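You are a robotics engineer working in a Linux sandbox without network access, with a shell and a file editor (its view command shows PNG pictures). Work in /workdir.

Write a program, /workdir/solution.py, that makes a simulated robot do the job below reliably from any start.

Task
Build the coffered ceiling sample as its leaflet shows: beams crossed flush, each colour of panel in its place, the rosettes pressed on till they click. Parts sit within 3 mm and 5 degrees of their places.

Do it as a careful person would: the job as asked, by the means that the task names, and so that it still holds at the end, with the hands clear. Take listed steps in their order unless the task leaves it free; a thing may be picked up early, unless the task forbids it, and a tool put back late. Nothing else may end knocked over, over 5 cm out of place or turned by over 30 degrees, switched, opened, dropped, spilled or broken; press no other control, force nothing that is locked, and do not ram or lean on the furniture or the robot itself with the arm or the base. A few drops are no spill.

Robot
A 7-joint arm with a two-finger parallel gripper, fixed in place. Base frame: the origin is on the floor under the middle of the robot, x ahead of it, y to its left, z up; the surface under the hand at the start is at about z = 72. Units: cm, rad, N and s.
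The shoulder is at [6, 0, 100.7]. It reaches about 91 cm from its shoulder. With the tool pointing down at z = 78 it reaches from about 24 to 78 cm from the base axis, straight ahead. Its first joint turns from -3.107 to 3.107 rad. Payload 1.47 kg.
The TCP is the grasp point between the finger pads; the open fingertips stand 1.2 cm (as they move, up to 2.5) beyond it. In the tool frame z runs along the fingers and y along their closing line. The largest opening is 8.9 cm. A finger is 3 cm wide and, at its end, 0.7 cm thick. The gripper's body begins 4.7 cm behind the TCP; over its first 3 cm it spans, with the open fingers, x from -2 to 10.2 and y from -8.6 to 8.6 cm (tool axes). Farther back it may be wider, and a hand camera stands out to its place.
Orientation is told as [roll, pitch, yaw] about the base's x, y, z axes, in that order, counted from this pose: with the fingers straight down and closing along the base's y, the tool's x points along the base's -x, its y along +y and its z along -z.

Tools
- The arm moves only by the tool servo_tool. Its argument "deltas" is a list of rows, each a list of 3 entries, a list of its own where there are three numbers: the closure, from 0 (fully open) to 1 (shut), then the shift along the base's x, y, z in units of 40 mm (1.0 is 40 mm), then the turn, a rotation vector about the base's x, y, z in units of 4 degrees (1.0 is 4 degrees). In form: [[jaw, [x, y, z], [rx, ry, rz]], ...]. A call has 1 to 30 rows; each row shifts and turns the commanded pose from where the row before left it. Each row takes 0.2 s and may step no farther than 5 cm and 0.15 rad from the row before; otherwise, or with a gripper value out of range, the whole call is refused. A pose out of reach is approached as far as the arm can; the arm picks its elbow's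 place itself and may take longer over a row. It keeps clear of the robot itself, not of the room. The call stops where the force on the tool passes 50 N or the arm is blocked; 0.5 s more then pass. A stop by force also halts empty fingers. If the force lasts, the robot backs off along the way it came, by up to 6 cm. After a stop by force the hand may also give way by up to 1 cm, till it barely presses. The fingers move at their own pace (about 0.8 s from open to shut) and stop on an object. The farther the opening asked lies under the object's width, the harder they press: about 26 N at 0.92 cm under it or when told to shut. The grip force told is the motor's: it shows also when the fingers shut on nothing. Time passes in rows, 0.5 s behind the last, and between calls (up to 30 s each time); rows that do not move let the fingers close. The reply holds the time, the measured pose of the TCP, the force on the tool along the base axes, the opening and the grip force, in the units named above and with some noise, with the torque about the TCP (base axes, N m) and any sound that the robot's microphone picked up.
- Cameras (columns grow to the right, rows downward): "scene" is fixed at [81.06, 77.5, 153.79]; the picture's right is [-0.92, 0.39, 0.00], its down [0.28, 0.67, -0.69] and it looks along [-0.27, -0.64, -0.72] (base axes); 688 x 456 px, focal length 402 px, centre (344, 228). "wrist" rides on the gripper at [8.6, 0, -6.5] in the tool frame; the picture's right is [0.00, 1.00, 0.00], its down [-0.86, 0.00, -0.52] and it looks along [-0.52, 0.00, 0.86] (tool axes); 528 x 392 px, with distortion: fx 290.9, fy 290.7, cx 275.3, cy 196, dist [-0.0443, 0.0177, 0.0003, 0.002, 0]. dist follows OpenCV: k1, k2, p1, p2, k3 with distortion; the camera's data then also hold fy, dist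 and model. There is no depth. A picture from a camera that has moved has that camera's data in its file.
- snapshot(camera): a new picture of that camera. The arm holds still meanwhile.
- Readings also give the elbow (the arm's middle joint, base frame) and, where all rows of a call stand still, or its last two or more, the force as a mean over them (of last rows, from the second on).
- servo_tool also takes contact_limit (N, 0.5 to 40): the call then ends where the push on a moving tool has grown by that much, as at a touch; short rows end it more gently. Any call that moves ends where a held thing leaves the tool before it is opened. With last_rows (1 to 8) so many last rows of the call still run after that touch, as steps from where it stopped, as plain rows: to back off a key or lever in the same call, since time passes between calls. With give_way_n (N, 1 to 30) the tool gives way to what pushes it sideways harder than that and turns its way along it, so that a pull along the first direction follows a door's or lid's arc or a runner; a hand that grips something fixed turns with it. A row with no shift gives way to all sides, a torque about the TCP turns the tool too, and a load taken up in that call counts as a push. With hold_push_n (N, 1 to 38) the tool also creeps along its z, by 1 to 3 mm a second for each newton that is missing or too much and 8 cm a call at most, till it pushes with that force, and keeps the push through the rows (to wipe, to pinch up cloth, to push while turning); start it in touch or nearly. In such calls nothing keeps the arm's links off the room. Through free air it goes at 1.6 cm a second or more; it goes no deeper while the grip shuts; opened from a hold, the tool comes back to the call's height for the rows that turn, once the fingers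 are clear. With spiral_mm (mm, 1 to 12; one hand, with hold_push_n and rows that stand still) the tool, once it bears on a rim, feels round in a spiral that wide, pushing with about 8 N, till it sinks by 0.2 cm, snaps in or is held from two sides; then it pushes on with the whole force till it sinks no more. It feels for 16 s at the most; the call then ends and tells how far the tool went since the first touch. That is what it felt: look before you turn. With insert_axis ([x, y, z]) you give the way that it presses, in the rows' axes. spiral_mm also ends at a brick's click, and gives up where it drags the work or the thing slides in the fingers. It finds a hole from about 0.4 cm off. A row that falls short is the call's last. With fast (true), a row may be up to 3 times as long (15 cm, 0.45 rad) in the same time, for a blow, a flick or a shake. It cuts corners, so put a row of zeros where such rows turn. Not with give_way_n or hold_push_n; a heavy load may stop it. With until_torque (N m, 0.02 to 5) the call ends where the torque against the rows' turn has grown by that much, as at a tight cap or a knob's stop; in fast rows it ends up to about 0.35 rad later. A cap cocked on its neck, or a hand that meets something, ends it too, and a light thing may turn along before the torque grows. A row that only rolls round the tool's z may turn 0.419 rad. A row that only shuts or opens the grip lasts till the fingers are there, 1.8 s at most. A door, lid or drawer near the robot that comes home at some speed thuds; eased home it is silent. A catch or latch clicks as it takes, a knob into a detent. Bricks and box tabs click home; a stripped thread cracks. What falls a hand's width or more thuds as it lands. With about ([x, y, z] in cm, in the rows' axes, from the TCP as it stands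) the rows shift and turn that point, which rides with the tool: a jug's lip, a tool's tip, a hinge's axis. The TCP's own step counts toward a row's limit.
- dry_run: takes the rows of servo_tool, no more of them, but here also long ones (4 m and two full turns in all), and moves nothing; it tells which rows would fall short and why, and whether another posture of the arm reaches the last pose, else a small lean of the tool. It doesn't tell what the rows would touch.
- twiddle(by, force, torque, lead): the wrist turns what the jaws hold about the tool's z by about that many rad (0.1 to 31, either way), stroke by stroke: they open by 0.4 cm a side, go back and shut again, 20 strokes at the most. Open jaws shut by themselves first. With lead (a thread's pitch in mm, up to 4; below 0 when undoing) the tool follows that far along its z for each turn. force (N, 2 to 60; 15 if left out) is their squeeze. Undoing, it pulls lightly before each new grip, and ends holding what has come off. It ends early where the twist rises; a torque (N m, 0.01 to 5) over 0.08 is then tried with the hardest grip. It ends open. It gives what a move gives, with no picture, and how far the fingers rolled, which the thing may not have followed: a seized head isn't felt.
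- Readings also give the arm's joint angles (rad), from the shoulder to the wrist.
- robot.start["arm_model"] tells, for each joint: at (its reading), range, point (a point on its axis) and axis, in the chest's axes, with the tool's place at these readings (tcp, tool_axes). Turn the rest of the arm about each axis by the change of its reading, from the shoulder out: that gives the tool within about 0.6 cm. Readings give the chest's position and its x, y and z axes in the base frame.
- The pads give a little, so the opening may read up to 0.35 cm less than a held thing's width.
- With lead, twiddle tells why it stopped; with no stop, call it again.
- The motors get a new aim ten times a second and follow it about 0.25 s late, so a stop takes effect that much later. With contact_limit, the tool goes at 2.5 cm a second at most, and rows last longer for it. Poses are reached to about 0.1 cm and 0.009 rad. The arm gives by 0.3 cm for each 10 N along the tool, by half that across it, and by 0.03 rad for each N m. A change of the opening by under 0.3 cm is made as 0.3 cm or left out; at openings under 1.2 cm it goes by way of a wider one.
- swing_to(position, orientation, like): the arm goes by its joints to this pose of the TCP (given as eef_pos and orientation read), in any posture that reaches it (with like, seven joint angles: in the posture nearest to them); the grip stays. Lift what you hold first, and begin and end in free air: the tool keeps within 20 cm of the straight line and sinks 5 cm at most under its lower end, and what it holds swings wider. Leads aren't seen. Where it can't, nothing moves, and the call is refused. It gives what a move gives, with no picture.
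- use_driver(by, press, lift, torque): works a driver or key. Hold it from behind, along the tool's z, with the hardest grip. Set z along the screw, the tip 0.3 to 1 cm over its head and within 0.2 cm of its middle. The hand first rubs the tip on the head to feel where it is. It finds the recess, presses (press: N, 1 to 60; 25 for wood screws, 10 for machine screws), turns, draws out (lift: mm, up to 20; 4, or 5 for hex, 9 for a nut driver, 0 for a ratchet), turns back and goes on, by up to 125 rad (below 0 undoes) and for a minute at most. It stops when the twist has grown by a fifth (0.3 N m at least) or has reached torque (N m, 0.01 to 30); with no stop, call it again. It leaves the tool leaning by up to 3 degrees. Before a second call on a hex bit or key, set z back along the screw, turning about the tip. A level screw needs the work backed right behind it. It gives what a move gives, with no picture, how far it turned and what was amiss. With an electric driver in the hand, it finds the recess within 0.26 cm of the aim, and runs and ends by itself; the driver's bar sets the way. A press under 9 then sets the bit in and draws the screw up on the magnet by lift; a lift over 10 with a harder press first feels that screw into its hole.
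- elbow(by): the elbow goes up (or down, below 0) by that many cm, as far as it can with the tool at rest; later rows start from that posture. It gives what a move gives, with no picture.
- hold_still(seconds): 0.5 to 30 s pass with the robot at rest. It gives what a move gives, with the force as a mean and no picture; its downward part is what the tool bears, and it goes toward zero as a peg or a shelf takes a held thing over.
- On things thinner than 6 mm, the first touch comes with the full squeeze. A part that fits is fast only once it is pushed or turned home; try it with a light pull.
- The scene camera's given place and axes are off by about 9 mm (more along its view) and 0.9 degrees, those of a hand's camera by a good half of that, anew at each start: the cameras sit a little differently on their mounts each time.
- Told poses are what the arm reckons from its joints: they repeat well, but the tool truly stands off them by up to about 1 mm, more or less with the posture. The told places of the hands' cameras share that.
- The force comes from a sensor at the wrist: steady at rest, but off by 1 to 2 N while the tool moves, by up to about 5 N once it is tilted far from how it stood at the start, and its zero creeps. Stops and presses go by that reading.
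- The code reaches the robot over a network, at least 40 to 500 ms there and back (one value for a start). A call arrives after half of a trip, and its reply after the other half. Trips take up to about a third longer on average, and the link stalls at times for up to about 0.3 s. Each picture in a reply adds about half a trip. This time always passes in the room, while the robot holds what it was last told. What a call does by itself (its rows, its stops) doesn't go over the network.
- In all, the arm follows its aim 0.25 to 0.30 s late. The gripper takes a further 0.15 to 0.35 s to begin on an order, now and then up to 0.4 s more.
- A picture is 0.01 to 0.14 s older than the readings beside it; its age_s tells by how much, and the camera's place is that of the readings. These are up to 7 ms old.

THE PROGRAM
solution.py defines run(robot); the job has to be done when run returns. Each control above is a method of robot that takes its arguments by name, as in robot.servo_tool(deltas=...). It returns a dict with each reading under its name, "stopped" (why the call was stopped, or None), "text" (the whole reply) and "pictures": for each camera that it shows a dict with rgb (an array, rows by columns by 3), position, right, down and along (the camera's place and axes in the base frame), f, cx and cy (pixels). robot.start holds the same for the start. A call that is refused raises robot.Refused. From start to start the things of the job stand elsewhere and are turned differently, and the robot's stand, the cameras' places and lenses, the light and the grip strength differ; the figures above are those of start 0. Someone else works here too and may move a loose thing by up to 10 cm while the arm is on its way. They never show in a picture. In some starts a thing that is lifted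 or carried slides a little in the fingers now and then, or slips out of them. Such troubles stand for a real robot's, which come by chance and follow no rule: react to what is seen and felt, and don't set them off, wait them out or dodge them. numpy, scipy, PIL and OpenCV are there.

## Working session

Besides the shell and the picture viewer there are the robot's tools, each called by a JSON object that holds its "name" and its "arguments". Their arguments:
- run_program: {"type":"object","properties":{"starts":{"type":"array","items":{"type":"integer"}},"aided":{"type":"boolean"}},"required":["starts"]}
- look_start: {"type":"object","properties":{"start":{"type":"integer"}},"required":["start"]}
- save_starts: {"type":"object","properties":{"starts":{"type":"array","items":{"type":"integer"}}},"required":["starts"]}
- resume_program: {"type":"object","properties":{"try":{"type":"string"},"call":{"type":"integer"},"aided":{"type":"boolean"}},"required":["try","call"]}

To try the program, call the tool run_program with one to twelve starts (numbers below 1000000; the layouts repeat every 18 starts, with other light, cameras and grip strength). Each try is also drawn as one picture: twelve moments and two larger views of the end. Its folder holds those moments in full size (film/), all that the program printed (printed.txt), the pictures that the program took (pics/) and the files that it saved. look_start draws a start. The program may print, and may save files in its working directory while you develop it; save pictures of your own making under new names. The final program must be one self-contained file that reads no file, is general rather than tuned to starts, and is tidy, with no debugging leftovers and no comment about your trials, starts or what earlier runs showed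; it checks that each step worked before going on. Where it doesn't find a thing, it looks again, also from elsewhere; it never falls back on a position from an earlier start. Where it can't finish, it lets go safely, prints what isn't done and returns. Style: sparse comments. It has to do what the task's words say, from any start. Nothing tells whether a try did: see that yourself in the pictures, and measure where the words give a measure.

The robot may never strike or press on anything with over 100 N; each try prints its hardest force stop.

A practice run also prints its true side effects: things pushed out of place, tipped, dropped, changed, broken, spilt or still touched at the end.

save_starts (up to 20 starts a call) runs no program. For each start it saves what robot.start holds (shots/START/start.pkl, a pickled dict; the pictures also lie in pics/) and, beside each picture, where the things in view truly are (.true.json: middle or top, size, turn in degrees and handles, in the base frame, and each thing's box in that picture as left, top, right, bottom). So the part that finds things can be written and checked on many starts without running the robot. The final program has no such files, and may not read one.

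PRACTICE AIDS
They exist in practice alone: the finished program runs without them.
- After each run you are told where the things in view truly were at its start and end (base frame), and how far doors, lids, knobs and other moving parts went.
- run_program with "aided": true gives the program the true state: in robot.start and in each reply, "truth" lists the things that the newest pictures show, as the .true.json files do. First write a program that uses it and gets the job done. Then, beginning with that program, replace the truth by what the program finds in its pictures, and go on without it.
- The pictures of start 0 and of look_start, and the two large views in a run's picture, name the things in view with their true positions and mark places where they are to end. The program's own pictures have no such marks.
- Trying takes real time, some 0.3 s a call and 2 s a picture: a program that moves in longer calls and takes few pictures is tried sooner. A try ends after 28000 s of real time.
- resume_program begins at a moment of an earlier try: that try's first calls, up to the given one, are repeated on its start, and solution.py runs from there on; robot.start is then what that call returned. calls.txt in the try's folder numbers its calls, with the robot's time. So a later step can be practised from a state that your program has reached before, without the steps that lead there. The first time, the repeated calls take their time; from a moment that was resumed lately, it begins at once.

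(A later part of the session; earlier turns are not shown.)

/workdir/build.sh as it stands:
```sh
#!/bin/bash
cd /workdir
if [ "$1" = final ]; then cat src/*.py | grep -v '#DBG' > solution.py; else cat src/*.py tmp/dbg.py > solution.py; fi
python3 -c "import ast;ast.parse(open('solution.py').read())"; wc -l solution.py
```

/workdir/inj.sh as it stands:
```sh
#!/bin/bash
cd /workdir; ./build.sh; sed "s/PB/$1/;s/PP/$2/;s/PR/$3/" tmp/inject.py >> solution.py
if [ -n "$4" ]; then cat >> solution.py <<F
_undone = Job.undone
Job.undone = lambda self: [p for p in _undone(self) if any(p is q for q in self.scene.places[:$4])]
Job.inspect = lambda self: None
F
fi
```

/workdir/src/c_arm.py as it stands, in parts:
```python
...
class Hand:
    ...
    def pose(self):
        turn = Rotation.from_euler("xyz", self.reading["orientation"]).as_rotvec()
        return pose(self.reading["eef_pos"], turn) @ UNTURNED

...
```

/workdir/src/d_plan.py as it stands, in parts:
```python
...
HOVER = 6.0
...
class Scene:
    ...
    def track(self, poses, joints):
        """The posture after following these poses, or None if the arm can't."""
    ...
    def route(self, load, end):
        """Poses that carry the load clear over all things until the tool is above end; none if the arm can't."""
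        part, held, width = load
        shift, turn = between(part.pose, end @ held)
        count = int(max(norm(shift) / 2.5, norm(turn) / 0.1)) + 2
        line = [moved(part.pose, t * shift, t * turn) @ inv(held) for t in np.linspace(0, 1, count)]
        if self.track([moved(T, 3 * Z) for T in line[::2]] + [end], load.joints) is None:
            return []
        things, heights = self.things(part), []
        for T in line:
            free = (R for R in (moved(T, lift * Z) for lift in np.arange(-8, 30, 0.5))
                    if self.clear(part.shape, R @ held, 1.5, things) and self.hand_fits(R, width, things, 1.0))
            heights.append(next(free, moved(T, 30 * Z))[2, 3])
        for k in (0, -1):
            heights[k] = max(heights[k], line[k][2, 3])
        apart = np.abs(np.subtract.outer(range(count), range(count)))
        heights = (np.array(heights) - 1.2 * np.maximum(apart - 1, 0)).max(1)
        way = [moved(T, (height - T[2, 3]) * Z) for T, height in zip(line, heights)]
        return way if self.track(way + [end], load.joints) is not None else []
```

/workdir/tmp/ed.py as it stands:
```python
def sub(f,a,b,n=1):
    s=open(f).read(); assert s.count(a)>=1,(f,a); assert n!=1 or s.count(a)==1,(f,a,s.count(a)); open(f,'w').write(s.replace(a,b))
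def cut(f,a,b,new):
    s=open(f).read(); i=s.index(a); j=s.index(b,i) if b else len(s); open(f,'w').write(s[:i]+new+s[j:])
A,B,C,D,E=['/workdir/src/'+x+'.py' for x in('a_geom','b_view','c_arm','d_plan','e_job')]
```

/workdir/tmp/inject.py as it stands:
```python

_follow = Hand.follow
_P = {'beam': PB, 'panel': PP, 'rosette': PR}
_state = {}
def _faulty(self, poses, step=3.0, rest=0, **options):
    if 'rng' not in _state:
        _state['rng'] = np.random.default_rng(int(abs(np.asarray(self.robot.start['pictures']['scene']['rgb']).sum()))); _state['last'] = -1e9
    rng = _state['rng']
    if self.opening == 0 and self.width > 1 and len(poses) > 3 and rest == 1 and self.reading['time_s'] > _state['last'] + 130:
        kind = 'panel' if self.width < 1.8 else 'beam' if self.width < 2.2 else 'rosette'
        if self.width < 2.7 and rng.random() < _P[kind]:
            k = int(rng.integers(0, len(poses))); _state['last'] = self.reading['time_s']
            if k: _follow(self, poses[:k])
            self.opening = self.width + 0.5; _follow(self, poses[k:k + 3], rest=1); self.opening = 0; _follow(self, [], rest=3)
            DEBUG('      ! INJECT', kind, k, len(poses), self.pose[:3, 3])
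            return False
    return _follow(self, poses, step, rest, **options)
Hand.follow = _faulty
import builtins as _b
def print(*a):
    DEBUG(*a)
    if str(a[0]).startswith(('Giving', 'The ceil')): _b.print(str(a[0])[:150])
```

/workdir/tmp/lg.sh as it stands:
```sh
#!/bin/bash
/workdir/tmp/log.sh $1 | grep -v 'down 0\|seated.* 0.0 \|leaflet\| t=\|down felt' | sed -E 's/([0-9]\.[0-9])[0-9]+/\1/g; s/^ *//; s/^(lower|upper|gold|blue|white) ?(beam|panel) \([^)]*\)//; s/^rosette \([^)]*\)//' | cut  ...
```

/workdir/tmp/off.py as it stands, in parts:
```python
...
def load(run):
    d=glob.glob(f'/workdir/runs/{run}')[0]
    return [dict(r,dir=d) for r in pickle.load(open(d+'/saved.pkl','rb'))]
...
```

{"name": "run_program", "arguments": {"starts": [0,1,4,7,16,17], "aided": true}}

```text
start 0: the program ran to its end; ended at 353 s after 185 calls; force stops 0; side effects: none; picture: runs/025_start0/film.png
truly, at the start (base frame, cm): 
truly, at the end (base frame, cm): 
The ceiling sample is built.

start 1: the program ran to its end; ended at 746 s after 340 calls; force stops 0; side effects: none; picture: runs/025_start1/film.png
truly, at the start (base frame, cm): 
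truly, at the end (base frame, cm): ceiling beam middle [56.2, 27.4, 73.5], turned 175.0 degrees; ceiling beam middle [54.9, 30.5, 73.5], turned 173.0 degrees; ceiling beam middle [62.6, 5.0, 75.5], turned 90.0 degrees; ceiling beam middle [53.4, 5.0, 75.5], turned 90.0 degrees; coffer panel middle [72.3, -16.8, 73.8], turned 73.0 degrees; coffer panel middle [70.8, -27.6, 73.8], turned 97.0 degrees; coffer panel middle [70.4, -40.4, 73.8], turned 108.0 degrees; coffer panel middle [60.0, -16.6, 73.8], turned 89.0 degrees; coffer panel middle [60.2, -27.3, 73.8], turned 100.0 degrees; coffer panel middle [57.7, -38.5, 73.8], turned 97.0 degrees; coffer panel middle [46.5, -17.5, 73.8], turned 76.0 degrees; coffer panel middle [35.8, -18.1, 73.8], turned 115.0 degrees; rosette middle [77.9, 43.1, 72.8], turned 83.0 degrees; rosette middle [65.5, 49.7, 72.8], turned 123.0 degrees; rosette middle [56.0, 51.7, 72.8], turned 105.0 degrees; rosette middle [45.4, 49.5, 72.8], turned 70.0 degrees
Giving up, as the upper beam (+0, -5) keeps failing. Not done:

start 4: the program ran to its end; ended at 415 s after 211 calls; force stops 0; side effects: none; picture: runs/025_start4/film.png
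truly, at the start (base frame, cm): 
truly, at the end (base frame, cm): 
The ceiling sample is built.

start 7: the program ran to its end; ended at 352 s after 184 calls; force stops 0; side effects: none; picture: runs/025_start7/film.png
truly, at the start (base frame, cm): 
truly, at the end (base frame, cm): ceiling beam middle [62.6, 5.0, 75.5], turned -90.0 degrees; ceiling beam middle [53.4, 5.0, 75.5], turned -90.0 degrees; ceiling beam middle [58.1, 0.4, 75.5], turned 180.0 degrees; ceiling beam middle [58.1, 9.6, 75.5], turned -180.0 degrees; coffer panel middle [68.0, -15.8, 73.8], turned 86.0 degrees; coffer panel middle [79.1, -16.4, 73.8], turned 95.0 degrees; coffer panel middle [69.5, -38.6, 73.8], turned 122.0 degrees; coffer panel middle [58.9, -15.3, 73.8], turned 88.0 degrees; coffer panel middle [68.2, -25.3, 73.8], turned 80.0 degrees; coffer panel middle [57.8, -37.5, 73.8], turned 104.0 degrees; coffer panel middle [44.2, -15.5, 73.8], turned 81.0 degrees; coffer panel middle [39.4, -26.9, 73.8], turned 108.0 degrees; coffer panel middle [40.3, -39.1, 73.8], turned 114.0 degrees; rosette middle [57.1, 52.7, 72.8], turned 102.0 degrees; rosette middle [62.3, 48.1, 72.8], turned 105.0 degrees; rosette middle [57.2, 48.2, 72.8], turned 95.0 degrees
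The ceiling sample is built.

start 16: the program ran to its end; ended at 450 s after 218 calls; force stops 0; side effects: none; picture: runs/025_start16/film.png
truly, at the start (base frame, cm): 
truly, at the end (base frame, cm): 
The ceiling sample is built.

start 17: the program ran to its end; ended at 620 s after 303 calls; force stops 0; side effects: none; picture: runs/025_start17/film.png
truly, at the start (base frame, cm): 
truly, at the end (base frame, cm): 
The ceiling sample is built.
```

```bash
cd /workdir && for s in 0 1 4 7 16 17; do tmp/lg.sh 025_start$s 26; done
```

```text
== 025_start0
! INJECT beam 1 16 [56.9 19.7 82.4 ]
: the part slipped out of the fingers
seed brown [59.7 23.7 72.5 ] 6825 0.4 0.8 [55.6 24.5 73.0 ] [-0. 1. 0.0]
 from [59.0 30.8 73.5] [ 0. -0. 1.] up None 103.9
! INJECT beam 14 15 [57.9 0.4 82.5]
seated upper beam (+0, -5) 0.2 [ 0.0 0.7 -0.0] [-0.0 -0.0 -0.0]
seed brown [58.8 2.3 79.6] 7226 0.0 0.8 [57.9 1.7 77.3] [ 0. -0.4 -0.9]
 from [57.9 1.7 77.3] [ 0. -0.4 -0.9] up None 264.0
The ceiling sample is built.
== 025_start1
! INJECT beam 2 17 [58.3 18.1 82.9]
: the part slipped out of the fingers
seed brown [59.6 26.8 74.2] 8273 0.7 0.5 [56.2 27.2 73.6] [-0.0 0.1 0.9]
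 from [64.8 36.8 73.5] [ 0. -0. -1.] up [-0. 1. -0.] 105.4
! 175.9 [51.8, 2.9, 81.2] 4.9 ['out of reach, approached as far as the arm can: row 6 (row 6: the arm is stretched; shor
! INJECT beam 6 20 [55.3 21.6 81.9]
seed brown [65.3 22.4 73.5] 8550 0.7 0.7 [56.5 23.2 73.4] [ 0.0 0.0 -1. ]
 from [56.5 23.2 73.4] [ 0. 0. -1.] up [ 0. 1. -0.] 261.4
held [0.2 0.3] [0.0 0.0 0.3] [0.0 0.0 0.0] SLID
: the part can't be set down as planned
seed brown [65.2 6.3 79.1] 8324 0.0 0.8 [55.3 6.9 77.9] [-0.0 -1. -0.0]
 from [55.3 6.9 77.9] [-0.0 -1. -0.0] up [0. 0. 1.] 317.0
! INJECT beam 1 19 [54.0 5.8 82.6]
seed brown [56.8 6.1 77.1] 7353 0.0 0.8 [53.9 6.0 78.4] [-0. 0.0 1. ]
 from [53.9 6.0 78.4] [-0. 0.0 1. ] up None 404.0
: the hand can't get at the part
seed brown [51.7 28.2 73.8] 10203 0.8 0.8 [56.2 27.4 73.4] [ 0. 0.0 -1. ]
seed brown [47.4 27.0 72.9] 10154 0.6 0.8 [56.2 27.4 73.4] [ 0.0 -0.0 -1. ]
seed brown [57.4 27.4 73.9] 10386 0.8 0.8 [56.2 27.4 73.4] [ 0.0 -0.0 -1. ]
seed brown [57.0 27.4 74.1] 10151 0.8 0.8 [56.2 27.4 73.4] [ 0.0 0.0 -1. ]
seed brown [60.5 26.8 76.1] 10179 0.8 0.8 [56.2 27.4 73.4] [ 0.0 0.0 -1. ]
seed brown [56.6 26.9 75.5] 10099 0.8 0.8 [56.2 27.4 73.4] [-0. -0.0 -1. ]
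seed brown [55.4 27.3 75.3] 10209 0.8 0.8 [56.2 27.4 73.4] [-0.0 -0.0 -1. ]
seed brown [64.4 26.6 74.9] 10041 0.8 0.8 [56.2 27.4 73.4 ] [-0.0 -0.0 -1. ]
seed brown [63.7 26.2 72.8] 10044 0.8 0.8 [56.2 27.4 73.4] [ 0.0 -0.0 -1. ]
== 025_start4
! INJECT beam 15 16 [62.6 5.1 83.5]
: the part slipped out of the fingers
seed brown [61.3 7.0 79.5] 10367 0.0 0.7 [61.5 4.9 75.4] [-0. 0.0 1. ]
 from [61.5 4.9 75.4] [-0. 0.0 1. ] up None 89.1
seated lower beam (+5, +0) 0.9 [-0.1 -0.0 0.0] [0.0 0.0 0.0]
! INJECT beam 1 14 [57.6 32.9 77.8]
seed brown [50.8 33.4 74.0] 8023 0.4 0.8 [57.5 33.6 72.9] [-0.0 1. 0.0]
 from [57.5 33.6 72.9] [-0.0 1. 0.0] up [ 0. -0. -1.] 262.0
The ceiling sample is built.
== 025_start7
! INJECT beam 11 16 [62.3 7.5 82.6]
: the hand was stopped on its way
seed brown [63.1 6.2 75.5] 8858 0.0 0.8 [63.4 7.2 77.0] [-0.1 -0.0 0.9]
 from [63.4 7.2 77.0] [-0.1 -0.0 0.9] up None 99.7
! INJECT beam 7 13 [58.4 16.9 81.7 ]
: the part slipped out of the fingers
seed brown [52.2 29.1 74.1] 7236 0.4 0.8 [58.9 26.9 72.9] [-0.0 1. -0.0]
 from [58.9 26.9 72.9] [-0.0 1. -0.0] up [-0. 0. -1.] 258.1
The ceiling sample is built.
== 025_start16
! INJECT beam 14 16 [53.4 5.0 82.4]
: the part slipped out of the fingers
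seed brown [56.9 8.9 80.0 ] 11549 0.0 0.8 [56.6 7.4 77.2] [-0.1 0.0 0.9]
 from [56.6 7.4 77.2] [-0.1 0.0 0.9] up None 156.1
seated lower beam (-5, +0) 0.9 [-0.2 0.1 -0.0] [-0.0 -0. -0.0]
: the part doesn't sit in its place
 from [56.1 36.9 73.5 ] [ 0. -0. -1.] up None 228.3
seen 0.0 [ 0.0 -0.0 -0.0] [ 0. -0. 0.0] tilt 0
: the parts don't lie as they did
seed brown [58.3 32.3 76.2] 8741 0.8 0.8 [58.7 31.7 73.5] [-0.0 0.0 -1. ]
 from [58.7 31.7 73.5] [-0. -0. -1.] up None 246.8
! INJECT beam 9 14 [58.3 14.3 82.2]
seed brown [69.1 14.3 75.9] 8795 0.0 0.8 [58.7 13.8 78.0] [ 0.0 -1. -0.0]
 from [58.7 13.8 78.0] [ 0.0 -1. -0.0] up [-0. -0. -1.] 336.3
! 392.9 [49.4, -13.0, 80.1] 4.8 ['out of reach, approached as far as the arm can: row 3 (row 3: the arm is stretched; sh
seen 0.9 [-0.4 0.1 -0.0] [ 0. -0. -0.0] tilt 0
The ceiling sample is built.
== 025_start17
seen 0.5 [1.0 0.7 0.0] [ 0. 0. -0.0] tilt 0
: the parts don't lie as they did
seed brown [46.1 25.1 73.5] 8304 0.8 0.8 [57.4 26.1 73.4] [ 0. -0.0 1. ]
 from [57.4 26.1 73.4] [ 0. -0. 1.] up None 73.9
! INJECT beam 8 16 [61.0 11.5 82.6]
: the part slipped out of the fingers
seed brown [60.0 8.8 78.7] 8950 0.0 0.8 [62.6 12.5 76.9] [-0.1 -0.9 -0.1 ]
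 from [62.6 12.5 76.9] [-0.1 -0.9 -0.1 ] up [0. 0. 1.] 108.1
: the fingers didn't get hold of the part
seed brown [68.7 17.6 78.7] 8884 0.0 0.8 [62.6 12.4 76.9] [-0.1 -0.9 -0.1]
 from [62.6 12.4 76.9] [-0.1 -0.9 -0.1] up [0. 0. 1.] 149.6
seed brown [65.4 16.8 77.2] 8891 0.0 0.7 [62.6 12.4 76.9] [ 0.1 0.9 -0.1]
 from [62.6 12.4 76.9] [ 0.1 0.9 -0.1] up [ 0. -0. 1.] 206.7
seed brown [64.1 14.6 75.7] 8926 0.0 0.8 [62.6 12.4 76.9] [ 0.1 0.9 -0.1]
 from [62.6 12.4 76.9] [ 0.1 0.9 -0.1] up [-0. -0. 1.] 271.6
! INJECT beam 1 9 [55.4 -0.6 82.5]
seed brown [47.7 7.5 77.8 ] 9796 0.0 0.8 [53.6 -2.0 78.2] [ 0.0 -0.8 0.5]
 from [53.6 -2.0 78.2] [ 0.0 -0.8 0.5] up [0. 0. 1.] 364.1
! INJECT beam 2 15 [57.1 23.8 81.6]
seed brown [54.9 27.1 73.4] 7544 0.8 0.8 [65.8 27.7 73.4] [-0.0 -0.0 -1. ]
 from [65.8 27.7 73.4] [ 0. 0. -1.] up None 533.1
The ceiling sample is built.
```

View /workdir/runs/025_start1/film.png

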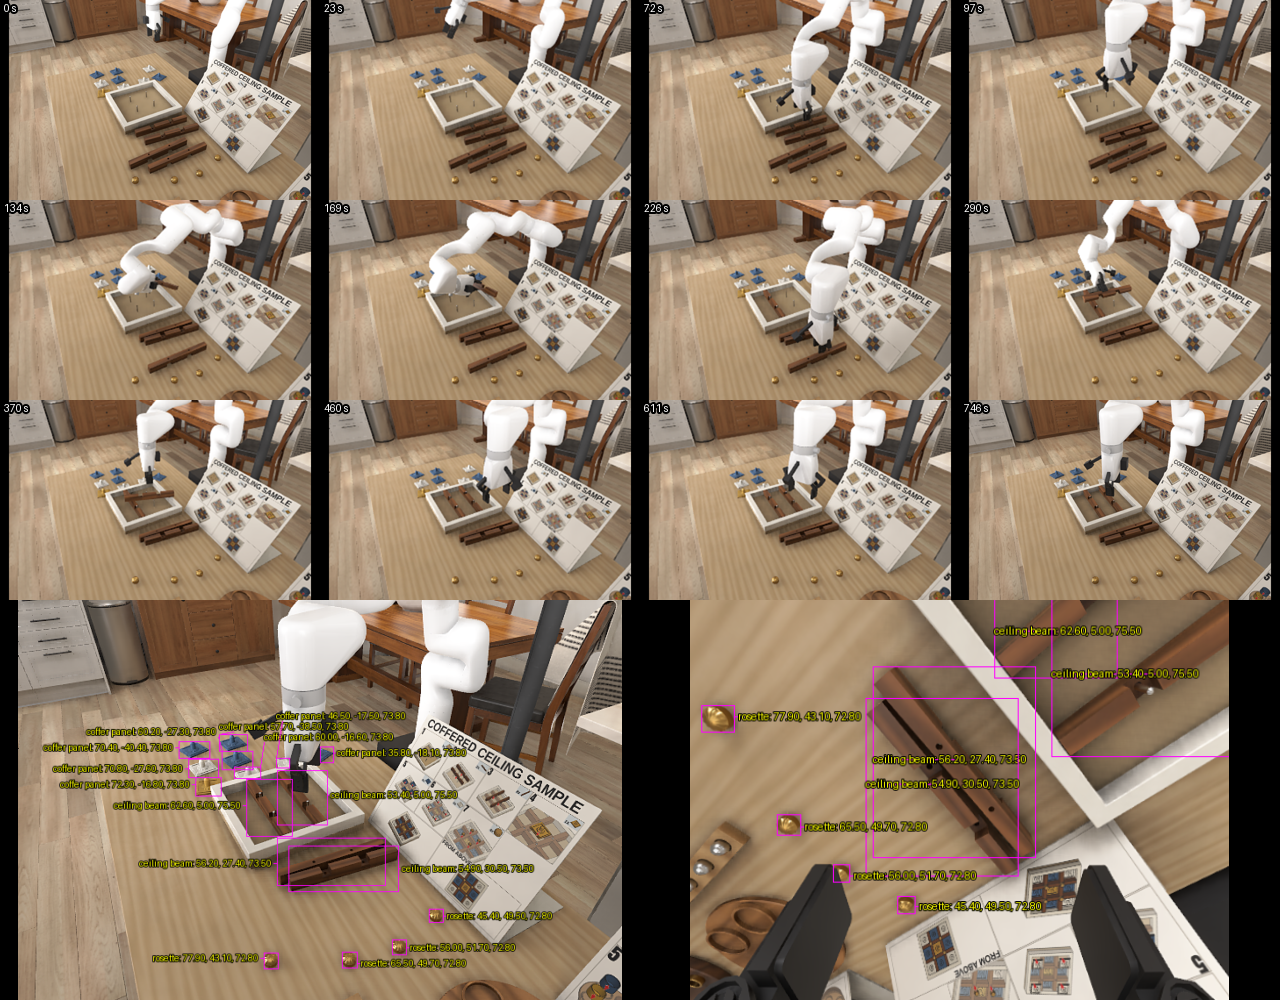

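```bash
cd /workdir && grep -n -A22 'up \[0. 0. 1.\] 108' runs/025_start17/log.txt | cut -c1-220; cd tmp; cat > e31.py <<'EOF'
from ed import *
sub(D,"        return way if self.track(way + [end], load.joints) is not None else []","        return way if self.track(way + [end, end @ pose(-HOVER * Z)], load.joints) is not None else []")
EOF
python3 e31.py; cd ..; ./inj.sh 0 0.5 0.7
```

```text
12:lower beam (+5, +0) from [62.641 12.53  76.969] [-0.144 -0.984 -0.11 ] up [0. 0. 1.] 108.1
13-    seen 0.83 [-0.018  0.006  0.028] [-0.  0.  0.] tilt 6
14-    grip 3.63 [ 0.012 -0.066 -0.002] [ 5.2 -4.   0.4]
15-lower beam (+5, +0): the fingers didn't get hold of the part
16-   seed brown [68.723 17.687 78.781] 8884 0.0 0.81 [62.66  12.476 76.982] [-0.143 -0.983 -0.111]
17-lower beam (+5, +0) from [62.66  12.476 76.982] [-0.143 -0.983 -0.111] up [0. 0. 1.] 149.6
18-    seen 0.89 [-0.005  0.017  0.029] [-0.    -0.    -0.001] tilt 26
19-    grip 3.63 [ 0.036 -0.101  0.079] [ 5.8 -4.1 -1.4]
20-lower beam (+5, +0): the fingers didn't get hold of the part
21-   seed brown [65.403 16.84  77.228] 8891 0.0 0.79 [62.645 12.474 76.921] [ 0.14   0.983 -0.117]
22-lower beam (+5, +0) from [62.645 12.474 76.921] [ 0.14   0.983 -0.117] up [ 0. -0.  1.] 206.7
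23-    seen 0.92 [ 0.017 -0.066  0.084] [ 0. -0.  0.] tilt 8
24-    grip 3.63 [ 0.009  0.051 -0.006] [ 1.8 -2.3 -0.1]
25-lower beam (+5, +0): the fingers didn't get hold of the part
26-   seed brown [64.126 14.658 75.731] 8926 0.0 0.8 [62.641 12.473 76.955] [ 0.14   0.982 -0.126]
27-lower beam (+5, +0) from [62.641 12.473 76.955] [ 0.14   0.982 -0.126] up [-0. -0.  1.] 271.6
28-    seen 0.89 [ 0.001 -0.128  0.064] [ 0. -0. -0.] tilt 7
29-    grip 3.0 [-0.053  0.029  0.015] [-1.   0.   1.5]
30-    held [0.846 0.878] [ 0.092 -0.071  0.016] [ 0.001 -0.003 -0.003] | [ 0.073 -0.081  0.093] [ 0.007  0.002 -0.001] 
31-    rests 0.88 [49.561 -5.33  78.566] [ 0. -0.  1.]
32-lower beam (+5, +0) from [49.561 -5.33  78.566] [ 0. -0.  1.] up None 328.5
33-    seen 0.92 [ 0.069  0.037 -0.01 ] [-0.    -0.     0.002] tilt 0
34-    grip 1.99 [ 0.016  0.016 -0.031] [-0.1 -0.4  0.6]
1554 solution.py
```

{"name": "run_program", "arguments": {"starts": [0,4,16,17], "aided": true}}

```text
start 0: the program ran to its end; ended at 1234 s after 666 calls; force stops 0; side effects: none; picture: runs/026_start0/film.png
truly, at the start (base frame, cm): 
truly, at the end (base frame, cm): 
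The ceiling sample is built.

start 4: the program ran to its end; ended at 866 s after 542 calls; force stops 0; side effects: none; picture: runs/026_start4/film.png
truly, at the start (base frame, cm): 
truly, at the end (base frame, cm): ceiling beam middle [62.6, 5.0, 75.5], turned -90.0 degrees; ceiling beam middle [53.4, 5.0, 75.5], turned -90.0 degrees; ceiling beam middle [58.0, 0.5, 75.5], turned -180.0 degrees; ceiling beam middle [58.1, 9.6, 75.5], turned -180.0 degrees; coffer panel middle [58.0, 5.1, 75.8], turned 90.0 degrees; coffer panel middle [67.2, -4.1, 75.8], turned 90.0 degrees; coffer panel middle [58.0, -4.1, 75.8], turned 90.0 degrees; coffer panel middle [67.3, 14.3, 75.8], turned 90.0 degrees; coffer panel middle [58.1, 14.3, 75.8], turned 90.0 degrees; coffer panel middle [48.7, 5.0, 75.8], turned 90.0 degrees; coffer panel middle [48.8, 14.2, 75.8], turned -180.0 degrees; coffer panel middle [67.2, 5.0, 75.8], turned 90.0 degrees; coffer panel middle [48.9, -4.1, 75.8], turned 90.0 degrees; rosette middle [53.4, 9.6, 77.8], turned 40.0 degrees; rosette middle [53.4, 0.4, 77.8], turned 39.0 degrees; rosette middle [62.6, 0.4, 77.8], turned 66.0 degrees
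The ceiling sample is built.

start 16: the program ran to its end; ended at 894 s after 515 calls; force stops 0; side effects: none; picture: runs/026_start16/film.png
truly, at the start (base frame, cm): 
truly, at the end (base frame, cm): 
The ceiling sample is built.

start 17: the program ran to its end; ended at 1019 s after 613 calls; force stops 0; side effects: none; picture: runs/026_start17/film.png
truly, at the start (base frame, cm): 
truly, at the end (base frame, cm): ceiling beam middle [62.5, 5.0, 75.5], turned -90.0 degrees; ceiling beam middle [53.3, 5.0, 75.5], turned -90.0 degrees; ceiling beam middle [57.9, 0.4, 75.5], turned -180.0 degrees; ceiling beam middle [57.9, 9.6, 75.5], turned -180.0 degrees; coffer panel middle [58.0, 5.0, 75.8], turned 90.0 degrees; coffer panel middle [67.1, -4.2, 75.8], turned 90.0 degrees; coffer panel middle [48.8, 4.9, 75.8], turned 90.0 degrees; coffer panel middle [67.1, 14.3, 75.8], turned 90.0 degrees; coffer panel middle [58.0, 14.2, 75.8], turned 90.0 degrees; coffer panel middle [58.0, -4.1, 75.8], turned 90.0 degrees; coffer panel middle [48.8, 14.2, 75.8], turned 90.0 degrees; coffer panel middle [67.1, 5.1, 75.8], turned 90.0 degrees; coffer panel middle [48.8, -4.3, 75.8], turned 90.0 degrees; rosette middle [62.5, 0.4, 77.8], turned 66.0 degrees; rosette middle [53.3, 9.6, 77.8], turned 34.0 degrees; rosette middle [53.3, 0.4, 77.8], turned 31.0 degrees
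The ceiling sample is built.
```

```bash
cd /workdir; for s in 0 4 16 17; do tmp/lg.sh 026_start$s 44; done
```

```text
== 026_start0
! 171.6 [55.5, 36.1, 77.4] 0.0 ['stopped in row 1: the held thing left the tool']
: the part slipped out of the fingers
seed brown [49.5 36.6 74.4] 10419 0.8 0.8 [55.5 36.8 73.4] [-0.0 -0.0 -1. ]
 from [55.5 36.8 73.4] [ 0. 0. -1.] up None 189.0
held [0.5 0.9 ] [-0.0 -0.0 0.3] [-0. 0.0 -0. ] SLID
! INJECT panel 5 11 [61.6 -0.6 83.4]
seed gold [68.0 -5.5 77.4] 8829 0.0 0.8 [64.9 -4.6 75.8] [-0.0 0.0 -1. ]
: the hand can't get at the part
seed gold [66.5 -4.9 79.8] 8987 0.0 0.7 [64.9 -4.7 78.9] [0.0 0.0 1. ]
 from [64.9 -4.7 78.9] [0.0 0.0 1. ] up None 344.6
! INJECT panel 16 18 [67.1 5.0 83.2]
seated blue panel (+9, +0) 0.2 [ 0.1 0.0 -0.0] [ 0.0 0.0 -0.0]
seed blue [64.5 5.9 79.3 ] 8975 0.0 0.8 [65.6 3.4 76.0] [-0.1 0.1 -0.9]
seated blue panel (+9, +0) 0.2 [ 0.0 -0.0 0.0] [ 0.0 -0.0 0.0]
seed blue [66.0 2.7 79.7 ] 9215 0.0 0.8 [65.7 3.4 76.0] [ 0.1 0.1 -0.9]
seed blue [69.0 4.5 78.6] 9247 0.0 0.8 [66.0 3.7 78.9] [0.1 0.1 0.9]
 from [66.0 3.7 78.9] [0.1 0.1 0.9] up None 517.9
! INJECT panel 2 9 [ 68.2 -13.6 82.5]
seed white [ 68.6 -18.8 72.7] 7762 0.7 0.0 [ 67.4 -20.0 71.1] [0.8 0.3 0.3]
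 from [ 68.8 -18.6 73.8] [ 0. -0. 1.] up None 775.6
seen 0.0 [ 0.0 -0.0 -0. ] [-0. 0. 0.0] tilt 0
: the parts don't lie as they did
seated white panel (-9, -9) 0.0 [ 0.0 -0.4 -0.0] [0.0 0.0 0.0]
seed white [ 48.4 -40.4 77.6] 7868 0.7 0.0 [ 50.6 -37.7 72.2] [0.3 0.9 0.0]
 from [ 48.8 -37.9 73.8] [0. 0. 1.] up None 833.8
! INJECT rosette 10 16 [52.4 16.8 81.5]
seed gold [50.3 22.3 73.6] 197 0.6 0.6 [50.8 22.3 72.9] [0.2 0.4 0.8]
 from [50.8 22.3 72.9] [0.2 0.4 0.8] up None 1029.9
held [0.4 0.7] [-0.0 0.0 0.2] [-0.0 0.4 0.0] SLID
! INJECT rosette 11 13 [62.5 9.6 82.3]
seed gold [61.9 11.6 77.5] 218 0.0 0.8 [62.4 11.0 78.1] [0.0 0.3 0.9]
 from [62.4 11.0 78.1] [0.0 0.3 0.9] up None 1175.9
The ceiling sample is built.
== 026_start4
: the fingers didn't get hold of the part
seed brown [55.2 30.5 78.8] 16049 0.8 0.0 [50.0 27.4 67.6] [ 0.8 0.1 -0.5]
 from [61.2 29.0 73.4] [-0. -0. -1.] up None 166.7
! INJECT panel 0 17 [ 57.0 -19.8 81.1]
: the part slipped out of the fingers
seed blue [ 55.9 -22.5 75.5] 7099 0.7 0.0 [ 55.4 -23.7 71.3 ] [ 0.3 -0.8 -0.3 ]
 from [ 56.7 -24.5 73.8] [-0. -0. 1.] up None 308.1
! INJECT panel 8 10 [67.2 -4.0 83.2]
seated white panel (+9, -9) 0.4 [-0.4 -0.3 -0.0] [-0.0 0.0 -0.1]
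seed white [67.6 -2.8 77.9] 6954 0.0 0.7 [67.3 -4.1 77.2] [-0.0 0.4 0.8]
 from [67.3 -4.1 77.2] [-0.0 0.4 0.8] up None 578.9
! INJECT rosette 0 4 [56.5 43.7 76.1]
seed gold [57.5 46.1 72.4] 271 0.7 0.0 [57.6 47.1 72.5] [ 0.8 -0.4 0.0]
 from [57.9 46.9 72.7 ] [0. 0. 1.] up None 723.1
The ceiling sample is built.
== 026_start16
! INJECT panel 5 7 [ 59.7 -35.8 77.7]
: the part slipped out of the fingers
seed blue [ 62.9 -36.6 75.8] 7395 0.7 0.0 [ 63.7 -37.7 71.8] [ 0.6 -0.7 -0.1]
 from [ 61.8 -36.9 73.8] [-0. 0. 1.] up None 428.6
! INJECT panel 7 14 [ 46.5 -13.6 82.4]
seed white [ 44.1 -17.7 72.7] 10317 0.8 0.0 [ 44.7 -18.0 71.1] [-0.7 -0.3 0.5 ]
 from [ 45.9 -17.6 73.8] [-0. 0. 1.] up None 611.9
! INJECT rosette 6 20 [59.9 26.6 80.2]
seed gold [59.5 30.5 73.2] 283 0.7 0.7 [59.3 31.2 72.7] [ 0.0 -0.0 1. ]
 from [59.3 31.2 72.8] [-0. -0. 1.] up None 745.8
The ceiling sample is built.
== 026_start17
seated lower beam (+5, +0) 0.8 [-0.2 -0.1 -0.0] [ 0. -0.0 -0.0]
seated lower beam (-5, +0) 0.9 [-0.2 0.0 -0.0] [-0. -0.0 0.0]
! INJECT panel 2 11 [64.7 -6.9 83.3]
: the part slipped out of the fingers
seed gold [ 67.8 -16.2 73.3] 6260 0.7 0.0 [ 65.9 -16.0 71.7] [0.7 0.3 0.4]
 from [ 65.9 -14.1 73.8] [0. 0. 1.] up None 275.1
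! INJECT panel 4 7 [ 67.4 -21.8 77.6 ]
seed blue [ 71.3 -24.7 72.5] 7170 0.7 0.0 [ 70.3 -24.5 71.1] [-0.8 0.3 -0.4]
 from [ 70.7 -26.2 73.8] [-0. 0. 1.] up None 420.1
! INJECT panel 4 13 [45.5 -0.2 83.0]
! 555.0 [45.5, -0.2, 84.9] 0.0 ['stopped in row 3: the held thing left the tool']
seed white [48.1 1.5 78. ] 12018 0.0 0.3 [47.8 -0.6 80.4] [-0.9 -0.1 0.0]
seed white [46.7 -0.6 77.1] 11142 0.0 0.7 [46.0 -0.3 78.9] [0.0 0.0 1. ]
 from [46.0 -0.3 78.9] [0.0 0.0 1. ] up None 566.7
! INJECT rosette 7 20 [55.4 24.3 81.4]
seed gold [55.0 31.0 73.2] 214 0.6 0.6 [55.4 30.9 72.7] [0.0 0.0 1. ]
 from [55.4 30.9 72.7] [-0. 0. 1.] up None 735.5
held [0.6 0.7] [-0.4 -0.0 0.5] [-0.0 0.0 -0.0] SLID
! INJECT rosette 0 4 [57.2 43.6 76.2]
seed gold [60.2 47.2 73.9] 266 0.6 0.0 [60.4 47.7 72.5] [-0.9 -0.0 0.0]
 from [60.6 47.5 72.7] [0. 0. 1.] up None 868.4
down [-0.0 -0.0 0.5] [-0.1 -1.1 1.7] True
held [0.6 0.7] [-0.2 -0.0 0.6] [0. 0.0 0.0] SLID
The ceiling sample is built.
```

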